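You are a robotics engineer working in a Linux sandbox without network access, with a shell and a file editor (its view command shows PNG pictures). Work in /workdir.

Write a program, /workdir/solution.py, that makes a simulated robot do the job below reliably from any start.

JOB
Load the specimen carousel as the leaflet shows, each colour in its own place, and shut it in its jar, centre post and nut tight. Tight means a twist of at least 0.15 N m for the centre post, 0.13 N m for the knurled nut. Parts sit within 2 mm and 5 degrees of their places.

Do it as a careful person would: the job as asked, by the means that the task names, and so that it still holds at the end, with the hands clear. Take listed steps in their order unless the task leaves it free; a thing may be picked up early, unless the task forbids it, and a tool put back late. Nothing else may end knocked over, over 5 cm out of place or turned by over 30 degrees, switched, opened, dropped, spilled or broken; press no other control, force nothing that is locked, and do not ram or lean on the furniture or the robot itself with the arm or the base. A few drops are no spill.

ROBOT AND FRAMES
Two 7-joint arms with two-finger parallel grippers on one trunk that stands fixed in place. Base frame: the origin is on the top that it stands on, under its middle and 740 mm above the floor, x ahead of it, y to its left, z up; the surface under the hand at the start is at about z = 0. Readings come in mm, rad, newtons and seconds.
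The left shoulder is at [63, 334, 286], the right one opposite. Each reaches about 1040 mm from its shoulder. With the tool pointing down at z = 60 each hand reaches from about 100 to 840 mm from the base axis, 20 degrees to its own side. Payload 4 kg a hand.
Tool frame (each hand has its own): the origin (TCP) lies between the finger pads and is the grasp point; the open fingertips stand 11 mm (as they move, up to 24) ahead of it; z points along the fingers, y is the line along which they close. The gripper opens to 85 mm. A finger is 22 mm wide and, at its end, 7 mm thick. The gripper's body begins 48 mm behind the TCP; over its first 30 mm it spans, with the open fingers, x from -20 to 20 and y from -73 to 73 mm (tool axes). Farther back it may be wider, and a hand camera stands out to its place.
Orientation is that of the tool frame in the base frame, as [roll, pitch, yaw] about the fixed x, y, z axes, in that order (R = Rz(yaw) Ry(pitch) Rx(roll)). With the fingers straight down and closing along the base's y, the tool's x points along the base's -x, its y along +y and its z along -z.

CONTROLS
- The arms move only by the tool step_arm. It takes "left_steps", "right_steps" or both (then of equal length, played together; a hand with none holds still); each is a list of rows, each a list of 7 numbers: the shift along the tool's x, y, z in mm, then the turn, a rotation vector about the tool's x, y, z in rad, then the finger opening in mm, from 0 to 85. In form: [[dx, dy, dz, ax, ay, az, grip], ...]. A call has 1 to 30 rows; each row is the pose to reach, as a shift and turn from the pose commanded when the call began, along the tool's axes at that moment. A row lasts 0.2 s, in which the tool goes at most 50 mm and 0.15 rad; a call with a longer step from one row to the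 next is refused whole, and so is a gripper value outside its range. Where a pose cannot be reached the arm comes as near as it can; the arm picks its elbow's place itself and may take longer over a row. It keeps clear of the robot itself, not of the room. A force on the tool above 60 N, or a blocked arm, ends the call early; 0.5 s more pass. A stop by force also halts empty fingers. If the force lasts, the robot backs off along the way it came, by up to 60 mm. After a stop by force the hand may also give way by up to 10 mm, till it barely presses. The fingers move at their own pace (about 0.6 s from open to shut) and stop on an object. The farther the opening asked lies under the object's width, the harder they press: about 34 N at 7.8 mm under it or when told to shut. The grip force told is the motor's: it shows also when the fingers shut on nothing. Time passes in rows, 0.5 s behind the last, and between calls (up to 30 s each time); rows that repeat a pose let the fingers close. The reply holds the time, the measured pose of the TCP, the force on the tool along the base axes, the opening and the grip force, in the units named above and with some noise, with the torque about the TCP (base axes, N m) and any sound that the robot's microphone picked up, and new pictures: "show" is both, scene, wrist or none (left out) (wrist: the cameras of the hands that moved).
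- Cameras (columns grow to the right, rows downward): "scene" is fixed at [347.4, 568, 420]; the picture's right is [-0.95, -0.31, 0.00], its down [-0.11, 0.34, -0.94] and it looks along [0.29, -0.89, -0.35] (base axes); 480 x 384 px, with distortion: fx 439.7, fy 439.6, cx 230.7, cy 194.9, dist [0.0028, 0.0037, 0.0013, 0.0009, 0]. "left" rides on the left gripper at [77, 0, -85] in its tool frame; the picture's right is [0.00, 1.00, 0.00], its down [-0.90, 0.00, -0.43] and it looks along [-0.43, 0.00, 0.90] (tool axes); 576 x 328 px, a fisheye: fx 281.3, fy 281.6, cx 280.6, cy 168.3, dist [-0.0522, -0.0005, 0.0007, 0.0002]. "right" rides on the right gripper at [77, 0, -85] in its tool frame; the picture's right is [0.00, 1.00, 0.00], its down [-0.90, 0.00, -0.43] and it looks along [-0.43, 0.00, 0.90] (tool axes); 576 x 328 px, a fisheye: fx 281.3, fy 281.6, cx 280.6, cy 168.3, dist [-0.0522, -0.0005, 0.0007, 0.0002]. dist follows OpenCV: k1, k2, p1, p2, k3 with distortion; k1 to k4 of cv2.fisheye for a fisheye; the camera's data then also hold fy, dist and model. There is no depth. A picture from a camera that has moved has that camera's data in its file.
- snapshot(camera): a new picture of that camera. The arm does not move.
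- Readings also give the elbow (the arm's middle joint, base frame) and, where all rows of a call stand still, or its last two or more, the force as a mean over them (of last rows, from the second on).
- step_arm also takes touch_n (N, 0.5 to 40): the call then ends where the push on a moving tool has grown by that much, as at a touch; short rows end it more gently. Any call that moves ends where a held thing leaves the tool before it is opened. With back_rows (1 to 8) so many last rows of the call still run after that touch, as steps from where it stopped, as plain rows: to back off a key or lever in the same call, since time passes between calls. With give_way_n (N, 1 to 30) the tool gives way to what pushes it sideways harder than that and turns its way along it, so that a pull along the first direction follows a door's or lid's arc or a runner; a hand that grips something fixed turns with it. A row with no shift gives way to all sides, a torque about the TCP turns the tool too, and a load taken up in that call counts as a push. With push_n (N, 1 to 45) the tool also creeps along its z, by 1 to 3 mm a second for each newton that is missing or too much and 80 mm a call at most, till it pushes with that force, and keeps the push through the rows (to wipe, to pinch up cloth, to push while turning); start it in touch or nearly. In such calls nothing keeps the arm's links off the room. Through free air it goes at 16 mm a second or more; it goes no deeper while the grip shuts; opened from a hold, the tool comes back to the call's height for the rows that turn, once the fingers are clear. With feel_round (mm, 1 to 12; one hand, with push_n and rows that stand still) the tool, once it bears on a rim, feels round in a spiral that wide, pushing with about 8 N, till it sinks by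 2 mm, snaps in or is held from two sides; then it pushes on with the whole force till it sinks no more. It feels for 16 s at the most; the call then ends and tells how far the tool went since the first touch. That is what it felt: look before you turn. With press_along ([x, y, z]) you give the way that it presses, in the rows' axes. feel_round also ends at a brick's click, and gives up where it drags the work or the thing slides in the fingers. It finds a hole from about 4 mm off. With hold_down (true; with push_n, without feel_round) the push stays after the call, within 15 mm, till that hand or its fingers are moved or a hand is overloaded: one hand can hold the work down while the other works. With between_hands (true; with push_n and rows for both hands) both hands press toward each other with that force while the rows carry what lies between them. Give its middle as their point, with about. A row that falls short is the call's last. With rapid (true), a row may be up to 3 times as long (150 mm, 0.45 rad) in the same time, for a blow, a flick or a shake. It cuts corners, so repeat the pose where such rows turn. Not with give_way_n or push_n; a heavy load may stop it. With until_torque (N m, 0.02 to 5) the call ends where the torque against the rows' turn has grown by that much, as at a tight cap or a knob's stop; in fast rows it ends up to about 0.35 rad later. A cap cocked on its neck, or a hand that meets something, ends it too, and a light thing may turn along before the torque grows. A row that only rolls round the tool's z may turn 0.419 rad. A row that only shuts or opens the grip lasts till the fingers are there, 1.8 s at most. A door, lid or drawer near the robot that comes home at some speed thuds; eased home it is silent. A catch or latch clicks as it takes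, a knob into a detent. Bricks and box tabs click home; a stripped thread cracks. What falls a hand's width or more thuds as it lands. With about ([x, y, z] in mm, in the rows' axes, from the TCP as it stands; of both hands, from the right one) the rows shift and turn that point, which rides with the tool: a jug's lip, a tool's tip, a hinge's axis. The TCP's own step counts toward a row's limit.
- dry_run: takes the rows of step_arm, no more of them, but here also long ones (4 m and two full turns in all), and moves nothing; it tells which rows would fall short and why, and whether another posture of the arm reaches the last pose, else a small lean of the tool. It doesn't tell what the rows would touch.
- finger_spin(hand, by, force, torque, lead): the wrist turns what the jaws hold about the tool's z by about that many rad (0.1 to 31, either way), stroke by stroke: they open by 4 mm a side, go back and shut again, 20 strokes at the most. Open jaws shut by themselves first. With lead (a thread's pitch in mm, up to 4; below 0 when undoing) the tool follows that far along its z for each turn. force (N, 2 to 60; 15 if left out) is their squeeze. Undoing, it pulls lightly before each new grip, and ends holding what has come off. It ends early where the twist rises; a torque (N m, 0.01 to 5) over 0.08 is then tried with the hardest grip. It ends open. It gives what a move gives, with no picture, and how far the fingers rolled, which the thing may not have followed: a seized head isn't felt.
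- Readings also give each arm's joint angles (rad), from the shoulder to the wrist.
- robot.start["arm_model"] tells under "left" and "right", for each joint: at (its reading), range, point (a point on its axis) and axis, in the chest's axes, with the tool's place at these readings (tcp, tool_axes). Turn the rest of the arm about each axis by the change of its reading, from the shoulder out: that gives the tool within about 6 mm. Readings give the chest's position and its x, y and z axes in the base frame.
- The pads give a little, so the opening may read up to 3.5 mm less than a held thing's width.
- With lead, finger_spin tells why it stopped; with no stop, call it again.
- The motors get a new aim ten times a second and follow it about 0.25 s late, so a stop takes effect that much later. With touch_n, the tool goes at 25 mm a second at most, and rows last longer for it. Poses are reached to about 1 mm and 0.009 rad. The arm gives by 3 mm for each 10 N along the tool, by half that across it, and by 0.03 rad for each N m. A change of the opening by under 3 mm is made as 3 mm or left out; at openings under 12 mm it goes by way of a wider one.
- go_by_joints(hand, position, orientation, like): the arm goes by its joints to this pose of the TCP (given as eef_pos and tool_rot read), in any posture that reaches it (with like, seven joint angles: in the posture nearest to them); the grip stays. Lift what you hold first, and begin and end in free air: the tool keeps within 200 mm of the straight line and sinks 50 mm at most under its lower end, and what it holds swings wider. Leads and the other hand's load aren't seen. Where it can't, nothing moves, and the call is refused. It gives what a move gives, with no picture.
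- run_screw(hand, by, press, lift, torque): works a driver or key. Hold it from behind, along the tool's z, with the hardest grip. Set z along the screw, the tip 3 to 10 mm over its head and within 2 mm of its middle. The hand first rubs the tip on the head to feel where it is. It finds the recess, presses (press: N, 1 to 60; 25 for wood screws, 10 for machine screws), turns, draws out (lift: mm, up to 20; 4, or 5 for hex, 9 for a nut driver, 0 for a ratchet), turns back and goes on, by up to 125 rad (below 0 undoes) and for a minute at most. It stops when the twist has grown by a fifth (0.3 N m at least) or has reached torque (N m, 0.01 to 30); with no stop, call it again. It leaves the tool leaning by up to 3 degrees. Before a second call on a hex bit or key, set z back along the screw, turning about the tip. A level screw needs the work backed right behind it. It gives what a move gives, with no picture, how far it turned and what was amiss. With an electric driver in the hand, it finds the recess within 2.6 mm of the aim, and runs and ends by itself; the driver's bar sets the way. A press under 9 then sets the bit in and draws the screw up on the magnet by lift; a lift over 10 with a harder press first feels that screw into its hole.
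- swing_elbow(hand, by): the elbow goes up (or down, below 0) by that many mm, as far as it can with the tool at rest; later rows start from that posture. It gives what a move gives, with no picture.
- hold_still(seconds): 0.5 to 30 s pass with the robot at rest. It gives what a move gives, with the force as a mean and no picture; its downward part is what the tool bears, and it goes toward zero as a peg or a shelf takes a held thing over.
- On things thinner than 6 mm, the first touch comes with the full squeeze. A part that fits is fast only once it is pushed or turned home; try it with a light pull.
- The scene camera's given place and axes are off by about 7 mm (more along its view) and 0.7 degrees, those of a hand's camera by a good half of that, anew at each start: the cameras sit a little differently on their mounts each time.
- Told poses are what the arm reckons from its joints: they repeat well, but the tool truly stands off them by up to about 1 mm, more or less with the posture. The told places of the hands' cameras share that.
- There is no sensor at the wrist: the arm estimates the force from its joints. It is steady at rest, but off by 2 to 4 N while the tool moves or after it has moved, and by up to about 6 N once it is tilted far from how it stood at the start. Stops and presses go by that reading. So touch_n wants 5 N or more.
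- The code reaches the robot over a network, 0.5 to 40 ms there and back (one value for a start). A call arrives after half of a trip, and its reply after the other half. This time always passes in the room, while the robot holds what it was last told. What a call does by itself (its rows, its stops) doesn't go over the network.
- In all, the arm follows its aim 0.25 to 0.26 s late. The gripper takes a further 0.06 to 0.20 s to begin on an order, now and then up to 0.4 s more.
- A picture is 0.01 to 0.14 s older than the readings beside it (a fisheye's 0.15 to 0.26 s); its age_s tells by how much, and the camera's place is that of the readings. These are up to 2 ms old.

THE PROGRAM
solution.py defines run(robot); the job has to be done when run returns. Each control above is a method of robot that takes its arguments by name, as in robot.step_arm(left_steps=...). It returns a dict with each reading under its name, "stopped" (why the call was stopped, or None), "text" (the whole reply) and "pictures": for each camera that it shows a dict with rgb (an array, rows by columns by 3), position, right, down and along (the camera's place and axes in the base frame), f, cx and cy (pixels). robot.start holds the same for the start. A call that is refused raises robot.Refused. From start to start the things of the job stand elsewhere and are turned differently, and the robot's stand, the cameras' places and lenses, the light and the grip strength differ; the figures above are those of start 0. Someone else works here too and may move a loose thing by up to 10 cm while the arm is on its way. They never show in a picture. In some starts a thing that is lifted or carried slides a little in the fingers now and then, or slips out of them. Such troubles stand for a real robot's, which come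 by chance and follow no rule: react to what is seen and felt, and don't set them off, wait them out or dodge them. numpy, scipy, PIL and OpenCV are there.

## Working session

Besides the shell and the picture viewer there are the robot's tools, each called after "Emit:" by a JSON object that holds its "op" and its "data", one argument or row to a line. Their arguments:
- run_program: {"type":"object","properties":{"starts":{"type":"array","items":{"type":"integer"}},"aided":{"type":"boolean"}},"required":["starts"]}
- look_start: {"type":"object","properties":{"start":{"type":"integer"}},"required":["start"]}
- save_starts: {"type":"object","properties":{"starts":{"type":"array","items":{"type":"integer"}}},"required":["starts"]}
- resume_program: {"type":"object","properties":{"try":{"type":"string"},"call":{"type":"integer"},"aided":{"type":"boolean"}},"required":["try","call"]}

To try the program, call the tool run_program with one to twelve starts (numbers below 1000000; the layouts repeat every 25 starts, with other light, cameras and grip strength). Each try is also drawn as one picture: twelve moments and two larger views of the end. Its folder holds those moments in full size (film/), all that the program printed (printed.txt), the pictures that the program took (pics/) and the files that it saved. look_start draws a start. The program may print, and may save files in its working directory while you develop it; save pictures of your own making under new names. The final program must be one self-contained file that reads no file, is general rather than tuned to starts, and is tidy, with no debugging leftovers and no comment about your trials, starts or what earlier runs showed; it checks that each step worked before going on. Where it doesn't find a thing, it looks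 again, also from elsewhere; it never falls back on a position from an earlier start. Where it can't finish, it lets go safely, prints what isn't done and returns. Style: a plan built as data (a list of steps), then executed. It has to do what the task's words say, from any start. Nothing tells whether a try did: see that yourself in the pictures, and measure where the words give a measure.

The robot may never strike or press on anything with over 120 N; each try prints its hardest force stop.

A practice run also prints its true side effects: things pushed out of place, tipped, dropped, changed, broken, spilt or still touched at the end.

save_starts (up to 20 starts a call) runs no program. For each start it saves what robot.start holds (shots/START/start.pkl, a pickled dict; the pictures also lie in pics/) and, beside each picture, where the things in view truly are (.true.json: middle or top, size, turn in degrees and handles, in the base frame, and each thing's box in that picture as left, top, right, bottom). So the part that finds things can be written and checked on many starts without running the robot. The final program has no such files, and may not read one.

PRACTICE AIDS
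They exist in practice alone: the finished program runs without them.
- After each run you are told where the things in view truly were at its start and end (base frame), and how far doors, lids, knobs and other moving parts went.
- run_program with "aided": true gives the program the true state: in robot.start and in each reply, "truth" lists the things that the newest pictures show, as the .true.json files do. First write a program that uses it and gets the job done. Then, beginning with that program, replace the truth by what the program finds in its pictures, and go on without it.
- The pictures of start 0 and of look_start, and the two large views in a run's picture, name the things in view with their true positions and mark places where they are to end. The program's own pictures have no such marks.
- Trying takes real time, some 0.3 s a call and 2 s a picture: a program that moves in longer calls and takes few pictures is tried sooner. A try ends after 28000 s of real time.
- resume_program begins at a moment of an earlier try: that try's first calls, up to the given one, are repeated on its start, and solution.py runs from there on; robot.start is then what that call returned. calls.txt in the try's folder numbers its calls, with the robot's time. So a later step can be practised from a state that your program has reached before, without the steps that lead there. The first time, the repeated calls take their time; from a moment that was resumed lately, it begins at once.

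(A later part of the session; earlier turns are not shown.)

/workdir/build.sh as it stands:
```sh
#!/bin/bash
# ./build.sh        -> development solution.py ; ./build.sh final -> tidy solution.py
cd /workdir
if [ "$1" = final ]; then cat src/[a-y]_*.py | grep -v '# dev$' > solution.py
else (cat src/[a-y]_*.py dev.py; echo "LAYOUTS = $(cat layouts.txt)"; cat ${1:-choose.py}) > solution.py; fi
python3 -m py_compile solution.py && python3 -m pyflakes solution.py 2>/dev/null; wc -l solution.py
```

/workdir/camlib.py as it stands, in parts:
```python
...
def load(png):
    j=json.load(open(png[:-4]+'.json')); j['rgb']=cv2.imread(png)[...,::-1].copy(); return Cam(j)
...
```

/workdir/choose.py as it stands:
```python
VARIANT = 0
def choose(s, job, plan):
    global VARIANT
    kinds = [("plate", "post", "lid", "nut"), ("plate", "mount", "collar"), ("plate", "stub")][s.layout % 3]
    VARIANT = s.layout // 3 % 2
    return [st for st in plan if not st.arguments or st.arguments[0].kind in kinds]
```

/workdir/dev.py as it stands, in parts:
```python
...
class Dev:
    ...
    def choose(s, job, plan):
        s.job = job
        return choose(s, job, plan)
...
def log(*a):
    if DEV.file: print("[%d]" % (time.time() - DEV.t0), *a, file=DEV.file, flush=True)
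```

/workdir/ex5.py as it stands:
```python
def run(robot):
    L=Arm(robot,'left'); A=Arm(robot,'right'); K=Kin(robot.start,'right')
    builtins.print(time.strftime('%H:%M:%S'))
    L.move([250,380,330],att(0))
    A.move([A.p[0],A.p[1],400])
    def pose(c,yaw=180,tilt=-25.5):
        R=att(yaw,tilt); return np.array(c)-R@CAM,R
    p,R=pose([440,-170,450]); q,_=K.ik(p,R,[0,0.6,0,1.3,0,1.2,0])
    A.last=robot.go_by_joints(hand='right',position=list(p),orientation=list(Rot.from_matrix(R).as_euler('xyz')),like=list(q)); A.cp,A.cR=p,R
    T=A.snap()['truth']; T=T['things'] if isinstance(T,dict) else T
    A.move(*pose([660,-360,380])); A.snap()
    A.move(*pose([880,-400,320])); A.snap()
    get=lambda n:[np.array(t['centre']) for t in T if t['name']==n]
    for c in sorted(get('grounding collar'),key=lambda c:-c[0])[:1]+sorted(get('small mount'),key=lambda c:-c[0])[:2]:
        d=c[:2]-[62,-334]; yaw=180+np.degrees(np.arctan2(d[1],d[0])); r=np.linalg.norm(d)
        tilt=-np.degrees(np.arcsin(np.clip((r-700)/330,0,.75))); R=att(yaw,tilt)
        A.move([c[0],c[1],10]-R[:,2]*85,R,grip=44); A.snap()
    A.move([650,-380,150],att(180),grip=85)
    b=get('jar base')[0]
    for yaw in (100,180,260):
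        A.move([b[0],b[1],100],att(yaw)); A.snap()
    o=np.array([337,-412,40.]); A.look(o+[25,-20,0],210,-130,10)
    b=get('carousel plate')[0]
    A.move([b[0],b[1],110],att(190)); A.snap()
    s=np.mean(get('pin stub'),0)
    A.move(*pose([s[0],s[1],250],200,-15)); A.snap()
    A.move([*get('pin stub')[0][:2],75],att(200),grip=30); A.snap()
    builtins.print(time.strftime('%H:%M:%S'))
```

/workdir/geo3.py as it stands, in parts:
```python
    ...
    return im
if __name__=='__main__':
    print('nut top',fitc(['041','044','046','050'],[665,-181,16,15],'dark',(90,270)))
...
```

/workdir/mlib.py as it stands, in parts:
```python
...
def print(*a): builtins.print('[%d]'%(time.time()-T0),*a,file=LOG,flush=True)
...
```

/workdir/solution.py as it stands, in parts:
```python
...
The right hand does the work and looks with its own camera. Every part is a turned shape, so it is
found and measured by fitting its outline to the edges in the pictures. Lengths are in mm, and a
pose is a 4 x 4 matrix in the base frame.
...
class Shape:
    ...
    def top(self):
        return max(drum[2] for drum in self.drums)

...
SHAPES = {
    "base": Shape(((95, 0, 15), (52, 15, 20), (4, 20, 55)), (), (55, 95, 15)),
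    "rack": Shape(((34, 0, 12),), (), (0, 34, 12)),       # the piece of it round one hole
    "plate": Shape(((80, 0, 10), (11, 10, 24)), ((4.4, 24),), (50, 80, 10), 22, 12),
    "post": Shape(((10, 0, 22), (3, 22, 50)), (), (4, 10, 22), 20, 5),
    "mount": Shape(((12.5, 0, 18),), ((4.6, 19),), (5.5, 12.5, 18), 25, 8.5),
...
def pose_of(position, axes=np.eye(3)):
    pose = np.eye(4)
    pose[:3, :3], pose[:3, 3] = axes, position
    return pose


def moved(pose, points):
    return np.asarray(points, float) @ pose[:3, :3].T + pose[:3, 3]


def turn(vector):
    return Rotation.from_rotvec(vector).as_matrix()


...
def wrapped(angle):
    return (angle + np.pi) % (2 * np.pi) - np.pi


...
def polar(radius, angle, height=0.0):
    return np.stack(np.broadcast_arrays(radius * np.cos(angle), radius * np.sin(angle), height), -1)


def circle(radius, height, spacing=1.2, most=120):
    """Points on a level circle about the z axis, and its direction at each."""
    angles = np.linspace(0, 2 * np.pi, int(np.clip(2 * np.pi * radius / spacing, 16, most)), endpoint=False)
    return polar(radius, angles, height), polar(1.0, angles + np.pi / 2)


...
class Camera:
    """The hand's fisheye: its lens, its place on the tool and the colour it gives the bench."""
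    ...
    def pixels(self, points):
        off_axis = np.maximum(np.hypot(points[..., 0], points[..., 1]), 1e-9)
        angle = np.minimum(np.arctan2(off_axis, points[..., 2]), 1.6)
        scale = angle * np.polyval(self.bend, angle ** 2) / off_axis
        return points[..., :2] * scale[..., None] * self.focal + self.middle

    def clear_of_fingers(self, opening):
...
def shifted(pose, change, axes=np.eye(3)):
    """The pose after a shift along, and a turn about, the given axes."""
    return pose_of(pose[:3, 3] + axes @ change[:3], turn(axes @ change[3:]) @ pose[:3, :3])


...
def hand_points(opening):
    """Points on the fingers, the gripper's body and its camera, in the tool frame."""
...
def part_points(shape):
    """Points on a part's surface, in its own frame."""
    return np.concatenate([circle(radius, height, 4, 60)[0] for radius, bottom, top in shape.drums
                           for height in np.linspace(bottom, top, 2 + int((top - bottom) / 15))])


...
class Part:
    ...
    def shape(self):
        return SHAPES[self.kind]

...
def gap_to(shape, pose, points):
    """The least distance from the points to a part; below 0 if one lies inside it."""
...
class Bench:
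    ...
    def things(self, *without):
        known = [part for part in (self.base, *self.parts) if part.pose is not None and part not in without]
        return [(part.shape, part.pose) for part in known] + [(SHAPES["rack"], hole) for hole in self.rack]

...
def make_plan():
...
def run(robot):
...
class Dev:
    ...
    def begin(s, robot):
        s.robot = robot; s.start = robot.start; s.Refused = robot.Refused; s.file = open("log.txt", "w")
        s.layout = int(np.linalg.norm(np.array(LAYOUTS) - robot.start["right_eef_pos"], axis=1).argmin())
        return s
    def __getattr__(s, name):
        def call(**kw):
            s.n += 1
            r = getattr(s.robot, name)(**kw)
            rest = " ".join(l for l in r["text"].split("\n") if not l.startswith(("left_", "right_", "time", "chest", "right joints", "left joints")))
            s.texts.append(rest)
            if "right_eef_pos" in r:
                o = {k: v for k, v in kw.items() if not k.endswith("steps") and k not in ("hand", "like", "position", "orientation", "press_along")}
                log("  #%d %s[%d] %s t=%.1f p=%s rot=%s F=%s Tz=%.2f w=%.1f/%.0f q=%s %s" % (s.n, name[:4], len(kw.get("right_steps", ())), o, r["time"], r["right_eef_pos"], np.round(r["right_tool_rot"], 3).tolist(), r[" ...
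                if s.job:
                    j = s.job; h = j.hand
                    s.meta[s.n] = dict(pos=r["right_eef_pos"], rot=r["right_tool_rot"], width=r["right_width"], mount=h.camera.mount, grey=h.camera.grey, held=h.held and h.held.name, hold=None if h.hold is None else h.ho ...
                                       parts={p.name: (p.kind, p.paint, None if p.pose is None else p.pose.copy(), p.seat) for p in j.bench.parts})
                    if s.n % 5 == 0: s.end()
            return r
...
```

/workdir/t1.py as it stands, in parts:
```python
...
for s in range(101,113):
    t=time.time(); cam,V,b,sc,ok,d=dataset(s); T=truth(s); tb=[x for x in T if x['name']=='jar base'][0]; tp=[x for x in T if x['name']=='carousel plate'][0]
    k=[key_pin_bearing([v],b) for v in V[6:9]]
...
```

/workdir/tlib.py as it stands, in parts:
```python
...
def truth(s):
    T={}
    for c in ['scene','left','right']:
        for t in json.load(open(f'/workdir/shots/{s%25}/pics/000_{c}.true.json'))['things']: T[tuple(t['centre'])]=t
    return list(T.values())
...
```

```bash
cd /workdir; cat > mock.py <<'EOF'
import sys,pickle,json,importlib.util,os,time,cv2,numpy as np
os.makedirs('/tmp/mock',exist_ok=True)
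spec=importlib.util.spec_from_file_location('solution','/workdir/solution.py'); S=importlib.util.module_from_spec(spec); sys.modules['solution']=S; spec.loader.exec_module(S)
from scipy.spatial.transform import Rotation as Rot
COL=dict(yellow=(220,190,40),orange=(215,110,35),red=(200,50,45),pink=(215,140,160),purple=(130,60,160),blue=(55,70,170),teal=(50,175,170),green=(60,150,62),white=(215,212,210),black=(40,40,40),brass=(170,135,50),copper=(200,120,65))
def truth(s):
    T={}
    for c in ['scene','left','right']:
        for t in json.load(open(f'/workdir/shots/{s%25}/pics/000_{c}.true.json'))['things']: T[tuple(t['centre'])]=t
    return list(T.values())
class Thing:
    def __init__(s,kind,paint,pose): s.kind,s.paint,s.pose=kind,paint,pose; s.shape=S.SHAPES[kind]
class Mock:
    class Refused(Exception): pass
    def __init__(s,seed,events=()):
        s.rng=np.random.default_rng(seed); s.start=pickle.load(open(f'/workdir/shots/{seed%25}/start.pkl','rb')); s.events=dict(events); s.n=0; s.t=0; s.lifts=0
        s.tool={k:S.pose_of(s.start[k+'_eef_pos'],Rot.from_euler('xyz',s.start[k+'_tool_rot']).as_matrix()) for k in('left','right')}; s.w=85; s.held=None; s.turns=0
        s.cam=S.Camera(s.start['pictures']['right'],s.tool['right']); s.cam.mount=s.cam.mount@S.shifted(np.eye(4),s.rng.normal(size=6)*[2,2,2,.004,.004,.004])
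        v,u=np.mgrid[:328,:576]; d=(np.dstack([u,v])-s.cam.middle)/s.cam.focal; r=np.linalg.norm(d,axis=2); th=r.copy()
        for _ in range(6): th=r/np.polyval(s.cam.bend,th**2)
        s.rays=np.dstack([d/r[...,None]*np.sin(th)[...,None],np.cos(th)]).astype(np.float32)
        T=truth(seed); g=lambda n:[t for t in T if t['name']==n]; at=lambda t,z=0,y=0:S.pose_of([*t[:2],z],S.turn(y*S.UP))
        s.things=[Thing('base','black',at(g('jar base')[0]['centre'],0,.8)),Thing('plate','white',at(g('carousel plate')[0]['centre'],0,1.4))]
        s.things+=[Thing('mount',p,at(t['centre'])) for p,t in zip(S.MOUNTS,g('small mount'))]+[Thing('collar','copper',at(t['centre'])) for t in g('grounding collar')]
        st=[np.array(t['centre']) for t in g('pin stub')]
        while len(st)<10:
            c=st[s.rng.integers(len(st))]+S.polar(48,s.rng.uniform(0,7))
            if min(np.linalg.norm(c-o) for o in st)>47: st.append(c)
        s.things+=[Thing('stub',p,at(c,12)) for p,c in zip(S.STUBS,st)]+[Thing('rack','black',at(c)) for c in st]
        for kind,p,c in(('lid','white',(750,-570)),('post','brass',(730,-280)),('nut','black',(650,-200))):
            for k in range(999):
                q=np.array(c)+s.rng.normal(size=2)*k/3
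                if all(np.linalg.norm(q-o.pose[:2,3])>o.shape.radius+S.SHAPES[kind].radius+20 for o in s.things): break
            s.things.append(Thing(kind,p,at(q)))
    def find(s,kind,paint=None): return next(t for t in s.things if t.kind==kind and paint in(None,t.paint))
    def render(s):
        eye=s.tool['right']@s.cam.mount; D=s.rays@eye[:3,:3].T.astype(np.float32); o=eye[:3,3]
        depth=np.where(D[...,2]<-1e-3,-o[2]/np.minimum(D[...,2],-1e-3),1e5); im=np.full((328,576,3),140,np.float32); inv=np.linalg.inv(eye)
        for t in sorted(s.things,key=lambda t:t.kind=='lid'):
            px=s.cam.pixels(S.moved(inv@t.pose,S.part_points(t.shape))); lo=np.maximum(px.min(0).astype(int)-3,0); hi=px.max(0).astype(int)+4
            if (hi<=0).any(): continue
            sl=np.s_[lo[1]:hi[1],lo[0]:hi[0]]; d=D[sl]@t.pose[:3,:3]; e=S.moved(np.linalg.inv(t.pose),o)
            if not d.size: continue
            for k,(R,z0,z1) in enumerate(t.shape.drums):
                a=(d[...,:2]**2).sum(2)+1e-12; b=d[...,:2]@e[:2]; disc=b*b-a*(e[:2]@e[:2]-R*R); q=np.sqrt(np.maximum(disc,0)); ta,tb=(z0-e[2])/d[...,2],(z1-e[2])/d[...,2]
                tin=np.maximum((-b-q)/a,np.minimum(ta,tb)); hit=(disc>0)&(tin<np.minimum((-b+q)/a,np.maximum(ta,tb)))&(tin>0)&(tin<depth[sl]+.01)
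                P=e+tin[...,None]*d; top=P[...,2]>z1-.01; r=np.hypot(P[...,0],P[...,1]); c=np.tile(np.float32(COL[t.paint]),d.shape[:2]+(1,))
                if t.kind=='rack': c[:]=90
                if (t.kind,k) in(('stub',0),('stub',2),('post',1),('base',2)): c[:]=185
                if t.kind=='base': c[top&(abs(r-86.8)<1.3)]=(200,70,40)
                if t.kind=='mount': c[top&(r<4.6)]=200
                if t.kind=='collar': c[top&(r<10.4)]=80
                if t.kind in('plate','lid') and k: c[top&(r<t.shape.marks[0][0])]=30
                if t.kind=='plate':
                    kk=np.hypot(P[...,0]-42,P[...,1]); c[top&(kk<6.8)]=(200,50,40); c[top&(kk<4.8)]=215; c[top&(kk<3.5)]=30
                    for h in S.polar(66,np.radians(np.arange(0,360,36))): c[top&(np.linalg.norm(P[...,:2]-h[:2],axis=2)<2)]=30
                c[~top]*=.65
                if (t.kind,k)==('lid',0): c=im[sl]*np.where(top[...,None],(.8,.9,.88),(.62,.75,.73))
                im[sl][hit]=c[hit]; depth[sl][hit]=tin[hit]
            if t.kind=='base' and s.find('plate').pose[2,3]<5:
                for z in range(20,32): cv2.circle(im,tuple(int(v*16) for v in s.cam.pixels(S.moved(inv@t.pose,[42,0,z]))),int(16*3*281/np.linalg.norm(e-[42,0,25])),(190,40,40),-1,8,4)
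        im[s.cam.clear_of_fingers(s.w)==0]=20
        im=np.clip(cv2.GaussianBlur(im,(0,0),.8)+s.rng.normal(size=im.shape)*2,0,255).astype(np.uint8); cv2.imwrite('/tmp/mock/%03d.jpg'%s.n,im[...,::-1]); return im
    def floor(s,t):
        "height of t's origin when it rests where it is"
        xy=t.pose[:2,3]; b=s.find('base').pose; rel=S.moved(np.linalg.inv(b),t.pose[:3,3]); r=np.hypot(*rel[:2]); pl=s.find('plate')
        if t.pose[2,2]<.95: return -min(S.moved(S.pose_of([0,0,0],t.pose[:3,:3]),S.part_points(t.shape))[:,2])+(30 if r<80 else 0)
        for st in S.make_plan():
            if st.arguments and st.arguments[0].kind==t.kind and np.linalg.norm(st.arguments[1][:2,3]-rel[:2])<3:
                return st.arguments[1][2,3]+(max(0,8-s.turns*1.1) if t.kind in('post','nut') else 0)
        lv=12 if any(o.kind=='rack' and np.linalg.norm(o.pose[:2,3]-xy)<30 for o in s.things) else 0 if r>95 else 30 if pl.pose[2,3]>5 and pl is not t else 15
        return lv+(8 if t.kind=='stub' and not any(o.kind=='rack' and np.linalg.norm(o.pose[:2,3]-xy)<2 for o in s.things) else 0)
    def reply(s,stopped=None,show=None,text=''):
        s.n+=1; r=dict(s.start); r.update(stopped=stopped,text=text+(stopped or ''),time=s.t,pictures={})
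        for k,p in s.tool.items():
            r[k+'_eef_pos']=list(p[:3,3].round(1).tolist()); r[k+'_tool_rot']=list(Rot.from_matrix(p[:3,:3]).as_euler('xyz'))
        p=s.tool['right']; r['right_width']=s.w; r['right_joint angles']=[0]*6+[S.wrapped(np.arctan2(p[0,1],-p[1,1])-np.arctan2(p[1,3]+334,p[0,3]-62))]
        if show: r['pictures']={'right':dict(rgb=s.render())}
        if s.n in s.events: s.events[s.n](s)
        return r
    def jaw(s,g):
        T=s.tool['right']
        if s.held and g>s.w: s.held.pose[2,3]=s.floor(s.held); s.held=None
        if not s.held and g<s.w:
            for t in s.things[::-1]:
                c=S.moved(np.linalg.inv(T)@t.pose,[0,0,t.shape.tips+3])
                if t.shape.width and abs(c[0])<12 and abs(c[1])<s.w/2-t.shape.width/2+.5 and 5<c[2]<26 and g<t.shape.width:
                    t.pose[:3,3]-=T[:3,1]*c[1]; s.held=t; s.hold=np.linalg.inv(T)@t.pose; s.w=t.shape.width-.4; s.lifts+=1; s.since=0; s.turns*=t.pose[2,3]>30; break
        if not s.held: s.w=g
    def step_arm(s,left_steps=None,right_steps=None,show=None,touch_n=None,**kw):
        side,rows=('left',left_steps) if left_steps else('right',right_steps); T0=s.tool[side]; assert 1<=len(rows)<=30; prev=np.zeros(7); s.t+=.5
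        for r in np.array(rows):
            da=(Rot.from_rotvec(r[3:6])*Rot.from_rotvec(prev[3:6]).inv()).as_rotvec(); roll=np.linalg.norm(da[:2])<1e-3 and np.linalg.norm((r-prev)[:3])<1e-3
            if np.linalg.norm((r-prev)[:3])>50 or np.linalg.norm(da)>(.419 if roll else .15): raise s.Refused('step too long %s'%(r-prev))
            prev=r; s.t+=.2; before=s.tool[side]; s.tool[side]=T0@S.pose_of(r[:3],S.turn(r[3:6]))
            if side=='left': continue
            if s.held:
                s.held.pose=s.tool[side]@s.hold; under=s.floor(s.held)-s.held.pose[2,3]; s.since+=1
                if s.held.kind in('post','nut') and under>-1.5 and roll:
                    s.turns+=da[2]/6.283
                    if s.turns>7.3 and 'until_torque' in kw: return s.reply('torque grown',show)
                if under>.5 and touch_n:
                    s.tool[side][2,3]+=under; s.held.pose[2,3]+=under; return s.reply("the commanded pose now lies on the row's line",show)
                f=s.events.get(('lift',s.lifts))
                if f and s.since==6:
                    t=s.held; f(s,t)
                    if not s.held: s.w=0; return s.reply('the held thing left the tool',show)
            s.jaw(r[6]); pts=S.moved(s.tool[side],S.hand_points(round(s.w)))
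            if s.held: pts2=S.moved(s.held.pose,S.part_points(s.held.shape))
            for t in s.things:
                if t is not s.held and np.linalg.norm((t.pose-s.tool[side])[:3,3])<220:
                    if S.gap_to(t.shape,t.pose,pts)<-.5: print('MOCK hand hits',t.kind,t.paint,'call',s.n+1)
                    if s.held and np.linalg.norm((before-s.tool[side])[:2,3])>6 and S.gap_to(t.shape,t.pose,pts2)<-.5 and s.held.kind!='lid': print('MOCK',s.held.kind,'hits',t.kind,'call',s.n+1)
        return s.reply(None,show)
    def go_by_joints(s,hand,position,orientation,like): s.tool[hand]=S.pose_of(position,Rot.from_euler('xyz',orientation).as_matrix()); return s.reply()
    def finger_spin(s,hand,by,force,torque,lead):
        s.jaw(0); t=s.held; z=t.pose[2,3]; s.turns+=by/6.283; s.jaw(s.w+8); s.tool[hand][2,3]+=t.pose[2,3]-z; s.t+=4*by
        return s.reply('it turns too hard' if s.turns>7.3 else None,text='fingers rolled: %.1f strokes: 3 '%by)
    def report(s):
        b=np.linalg.inv(s.find('base').pose); print('calls',s.n,'time %.0f'%s.t)
        for st in S.make_plan():
            if st.arguments:
                p,seat=st.arguments[:2]; e=min(np.linalg.norm((b@t.pose-seat)[:3,3]) for t in s.things if (t.kind,t.paint)==(p.kind,p.paint)); print('%s %.1f'%(p.name,e),end='; ')
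        print()
if __name__=='__main__':
    os.chdir('/tmp/mock'); m=Mock(int(sys.argv[1])); t0=time.time(); S.run(m); m.report(); print('real %.0f'%(time.time()-t0))
EOF
(python3 mock.py 0 2>&1 | tail -12; cp /tmp/mock/log.txt /tmp/log0.txt; grep -v "  #" /tmp/log0.txt | cut -c1-200 | head -70)
```

```text
The carousel is loaded and shut in its jar.
calls 68 time 702
plate 0.7; centre post 1.1; black mount 287.5; red mount 191.2; green mount 331.4; black mount's collar 209.1; red mount's collar 179.9; green mount's collar 237.6; yellow stub 248.1; black stub 281.6; orange stub 335.5; blue stub 407.3; white stub 343.5; red stub 338.6; teal stub 439.6; pink stub 393.7; green stub 231.4; purple stub 227.6; lid 0.8; knurled nut 0.9; 
real 19
[0] === STEP move the left hand aside
[0] === STEP find the parts
[0] seal [ 568.  -354.5    0. ] 0.9935931
[1] calibrated [ 567.96 -353.95    0.  ] 0.9833333333333333 [ 77.11   1.57 -85.91] [139. 139. 139.]
[3] spot plate [(np.float64(0.73), array([ 386., -203.,    0.])), (np.float64(0.22), array([ 872., -402.,    0.]))]
[6] spot lid [(np.float64(0.96), array([ 750., -571.,    0.])), (np.float64(0.12), array([ 845., -371.,    0.]))]
[8] spot black mount [(np.float64(0.9), array([ 842., -364.,    0.])), (np.float64(0.26), array([521., -11.,   0.]))]
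[8] spot red mount [(np.float64(0.94), array([ 790., -346.,    0.]))]
[8] spot green mount [(np.float64(0.93), array([ 874., -402.,    0.]))]
[10] spot black mount's collar [(np.float64(0.92), array([ 925., -427.,    0.])), (np.float64(0.91), array([ 859., -308.,    0.]))]
[10] spot red mount's collar [(np.float64(0.91), array([ 859., -308.,    0.])), (np.float64(0.76), array([ 763., -291.,    0.]))]
[10] spot green mount's collar [(np.float64(0.76), array([ 763., -291.,    0.])), (np.float64(0.17), array([ 721., -261.,    0.]))]
[11] spot knurled nut [(np.float64(0.74), array([ 651., -200.,    0.])), (np.float64(0.08), array([ 310., -390.,    0.]))]
[12] spot centre post [(np.float64(0.84), array([ 720., -265.,    0.])), (np.float64(0.31), array([494., -55.,   0.]))]
[13] spot yellow stub [(np.float64(0.81), array([496., -55.,  12.])), (np.float64(0.21), array([ 708., -254.,   12.]))]
[13] spot black stub [(np.float64(0.79), array([521., -13.,  12.])), (np.float64(0.15), array([1034.,  116.,   12.]))]
[13] spot orange stub [(np.float64(0.8), array([415.,  -2.,  12.]))]
[14] spot blue stub [(np.float64(0.87), array([441.,  38.,  12.]))]
[14] spot white stub [(np.float64(0.7), array([603., -68.,  12.])), (np.float64(0.0), array([ 364., -340.,   12.]))]
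[14] spot red stub [(np.float64(0.79), array([536., -82.,  12.]))]
[14] spot teal stub [(np.float64(0.88), array([481.,  12.,  12.]))]
[14] spot pink stub [(np.float64(0.75), array([455., -29.,  12.]))]
[15] spot green stub [(np.float64(0.79), array([ 622., -112.,   12.]))]
[15] spot purple stub [(np.float64(0.94), array([ 498., -112.,   12.]))]
[15] === STEP put the plate in its place
[15] measure plate shift [1.26 0.06 0.  ] share 0.56 paint 1.00
[15] measure plate shift [-0.11  0.15  0.  ] share 0.55 paint 1.00
[15] hold plate [-0.07  0.   36.3 ] shift [-1.82  0.17  0.  ] 0.36 free [-0.18  0.18 -2.45] [0.08 0.03 0.  ] 0.89
[15] carousel [ 568.04 -354.02   -0.01] 45.7 shift [ 0.07 -0.07 -0.01] share 0.80
[15] lower [0.06 0.01 0.01]
[15] carousel [ 567.83 -354.      1.76] 44.4 shift [-0.21  0.02  1.77] share 0.99
[15] measure plate shift [ 0.05 -0.04  0.  ] share 0.99 paint 1.00
[15] === STEP screw the centre post tight
[16] measure centre post shift [-0.51 -0.71  0.  ] share 0.95 paint 1.00
[16] hold centre post [ 0.02  0.   29.3 ] shift [-0.58  0.26  0.  ] 0.79 free [ 0.9   0.23 -2.02] [ 0.11  0.25 -0.  ] 0.98
[16] carousel [ 567.81 -353.95    1.59] 44.4 shift [-0.02  0.05 -0.17] share 0.98
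[16] lower [ 0.02 -0.09  6.41]
[16] spun [ 0.02 -0.09  4.21]
[16] spun [ 0.02 -0.09  2.01]
[16] spun [ 0.02 -0.09 -0.19]
[16] spun [ 0.02 -0.09 -1.59]
[16] spun [ 0.02 -0.09 -1.59]
[16] spun [ 0.02 -0.09 -1.59]
[17] carousel [ 567.87 -353.99    1.42] 44.3 shift [ 0.06 -0.04 -0.17] share 0.97
[17] measure centre post shift [1.17 0.03 0.  ] share 0.98 paint 1.00
[17] === STEP put the lid in its place
[17] measure lid shift [-0.68  0.75  0.  ] share 0.58 paint 1.00
[17] hold lid [-8.11  0.   78.48] shift [-0.47  0.24 -0.  ] 0.43 free [ 1.11  0.08 -2.31] [0.16 0.07 0.  ] 0.99
[17] carousel [ 567.66 -353.86    1.05] 44.5 shift [-0.21  0.13 -0.38] share 0.89
[17] lower [-0.04  0.03 -1.1 ]
[17] pressed [-0.04  0.03 -1.1 ]
[17] carousel [ 567.66 -353.89    1.25] 44.5 shift [-0.01 -0.03  0.2 ] share 0.98
[17] measure lid shift [0.94 0.04 0.  ] share 0.83 paint 1.00
[17] === STEP screw the knurled nut tight
[17] measure knurled nut shift [-1.    0.08  0.  ] share 0.96 paint 1.00
[17] hold knurled nut [-0.07  0.   26.7 ] shift [-0.4   0.13  0.  ] 0.66 free [ 0.85  0.19 -2.17] [0.02 0.   0.  ] 1.00
[17] carousel [ 567.98 -353.96    1.12] 44.6 shift [ 0.32 -0.07 -0.13] share 0.94
[17] lower [0.03 0.05 6.88]
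[18] spun [0.03 0.05 4.68]
[18] spun [0.03 0.05 2.48]
[18] spun [0.03 0.05 0.28]
[18] spun [ 0.03  0.05 -1.12]
[18] spun [ 0.03  0.05 -1.12]
[18] spun [ 0.03  0.05 -1.12]
[18] carousel [ 567.87 -353.84    1.35] 44.4 shift [-0.11  0.12  0.23] share 0.99
[18] measure knurled nut shift [ 1.06 -0.1   0.  ] share 0.98 paint 1.00
```

```bash
cd /workdir; sed -i "s/if t.kind=='base': c\[top&(abs(r-86.8)<1.3)\]/if t.kind=='base': c[top\&(abs(np.linalg.norm((P+d\/d[...,2:])[...,:2],axis=2)-87.5)<1.3)]/" mock.py; for s in 1 2; do python3 mock.py $s 2>&1 | tail -8; grep -v "  #\|spot" /tmp/mock/log.txt | cut -c1-160 | sed -n 4,26p; done
```

```text
The carousel is loaded and shut in its jar.
calls 108 time 193
plate 0.0; centre post 202.8; black mount 0.0; red mount 0.1; green mount 0.1; black mount's collar 0.1; red mount's collar 0.0; green mount's collar 0.0; yellow stub 249.5; black stub 286.3; orange stub 344.5; blue stub 417.1; white stub 344.8; red stub 341.9; teal stub 442.6; pink stub 395.6; green stub 439.7; purple stub 311.6; lid 311.9; knurled nut 194.7; 
real 23
[1] calibrated [ 541.01 -338.99    0.  ] 0.9824561403508771 [ 75.07  -0.35 -84.8 ] [139. 139. 139.]
[16] === STEP put the plate in its place
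[16] measure plate shift [ 0.03 -0.05  0.  ] share 1.00 paint 1.00
[17] measure plate shift [-0.03  0.06  0.  ] share 1.00 paint 1.00
[17] hold plate [ 0.01  0.   36.2 ] shift [-0.02 -0.01 -0.  ] 0.89 free [-0.03 -0.01  0.07] [-0.  0. -0.] 0.89
[17] carousel [ 541.01 -338.99    0.  ] 45.8 shift [-0.    0.01  0.  ] share 0.68
[17] lower [-0.02 -0.   -0.  ]
[17] carousel [ 540.98 -339.01   -0.04] 45.8 shift [-0.03 -0.03 -0.04] share 1.00
[17] measure plate shift [ 0.01 -0.    0.  ] share 1.00 paint 1.00
[17] === STEP put the black mount in its place
[17] measure black mount shift [ 0.03 -0.07  0.  ] share 0.97 paint 1.00
[17] hold black mount [-2.22  0.   33.23] shift [-0.09 -0.03 -0.  ] 0.89 free [-0.26 -0.01  0.28] [-0.15  0.05  0.  ] 0.87
[17] lower [-0.04  0.03 -0.01]
[18] measure black mount shift [-0.01 -0.1   0.  ] share 0.97 paint 1.00
[18] hold black mount [ 0.01  0.   32.6 ] shift [ 0.03 -0.02  0.  ] 0.85 free [-0.22 -0.01  0.21] [ 0.02 -0.55 -0.  ] 0.90
[18] carousel [ 541.05 -339.     -0.01] 45.8 shift [0.07 0.01 0.03] share 1.00
[18] lower [-0.04 -0.01  0.01]
[18] pressed [-0.04 -0.01  0.01]
[18] carousel [ 540.95 -338.96   -0.04] 45.8 shift [-0.1   0.04 -0.03] share 1.00
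[18] measure black mount shift [-0.02 -0.06  0.  ] share 0.75 paint 1.00
[18] === STEP put the red mount in its place
[18] measure red mount shift [0.03 0.09 0.  ] share 0.98 paint 1.00
[18] hold red mount [-0.02  0.   32.6 ] shift [-0.06 -0.02 -0.  ] 0.85 free [-0.17 -0.    0.17] [-0.11 -0.01 -0.  ] 0.86
The carousel is loaded and shut in its jar.
calls 109 time 214
plate 0.1; centre post 192.7; black mount 298.8; red mount 197.2; green mount 394.5; black mount's collar 205.2; red mount's collar 170.3; green mount's collar 228.3; yellow stub 0.2; black stub 0.1; orange stub 0.2; blue stub 0.1; white stub 0.1; red stub 0.1; teal stub 0.1; pink stub 0.1; green stub 0.1; purple stub 0.1; lid 287.9; knurled nut 200.1; 
real 25
[1] calibrated [ 557.02 -357.      0.  ] 1.0 [ 78.93   0.98 -84.93] [139. 139. 139.]
[16] === STEP put the plate in its place
[17] measure plate shift [0.17 0.02 0.  ] share 1.00 paint 1.00
[17] measure plate shift [-0.1  -0.02  0.  ] share 1.00 paint 1.00
[17] hold plate [ 0.   0.  36.3] shift [ 0.01 -0.01 -0.  ] 0.89 free [ 0.02 -0.01 -0.03] [0.01 0.03 0.  ] 0.89
[17] carousel [ 557.02 -357.07    0.01] 45.8 shift [-0.   -0.07  0.01] share 0.92
[17] lower [-0.03 -0.02 -0.01]
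[17] carousel [ 557.   -357.06    0.01] 45.8 shift [-0.02  0.   -0.  ] share 1.00
[17] measure plate shift [ 0.03 -0.02  0.  ] share 1.00 paint 1.00
[17] === STEP put the yellow stub in its place
[18] measure yellow stub shift [-0.07  0.09  0.  ] share 0.89 paint 1.00
[18] hold yellow stub [ 0.03  0.   26.  ] shift [0.01 0.02 0.  ] 1.00 free [-0.08  0.01  0.02] [ 0.1 -0.5 -0. ] 1.00
[18] carousel [ 557.05 -356.99    0.01] 45.7 shift [0.04 0.07 0.01] share 0.97
[18] lower [ 0.01  0.   -0.01]
[18] pressed [ 0.01  0.   -0.01]
[18] carousel [ 557.1  -357.03    0.06] 45.8 shift [ 0.06 -0.04  0.05] share 0.96
[18] measure yellow stub shift [-0.01  0.01  0.  ] share 0.83 paint 1.00
[18] === STEP put the black stub in its place
[18] measure black stub shift [ 0.11 -0.97  0.  ] share 0.90 paint 1.00
[19] hold black stub [ 0.04  0.   25.9 ] shift [ 0.04 -0.02  0.  ] 0.96 free [ 0.08 -0.03 -0.09] [ 0.09 -0.17 -0.  ] 0.96
[19] carousel [ 557.01 -357.03    0.  ] 45.8 shift [-0.1   0.   -0.06] share 1.00
[19] lower [ 0.01 -0.01 -0.  ]
[19] pressed [ 0.01 -0.01 -0.  ]
```

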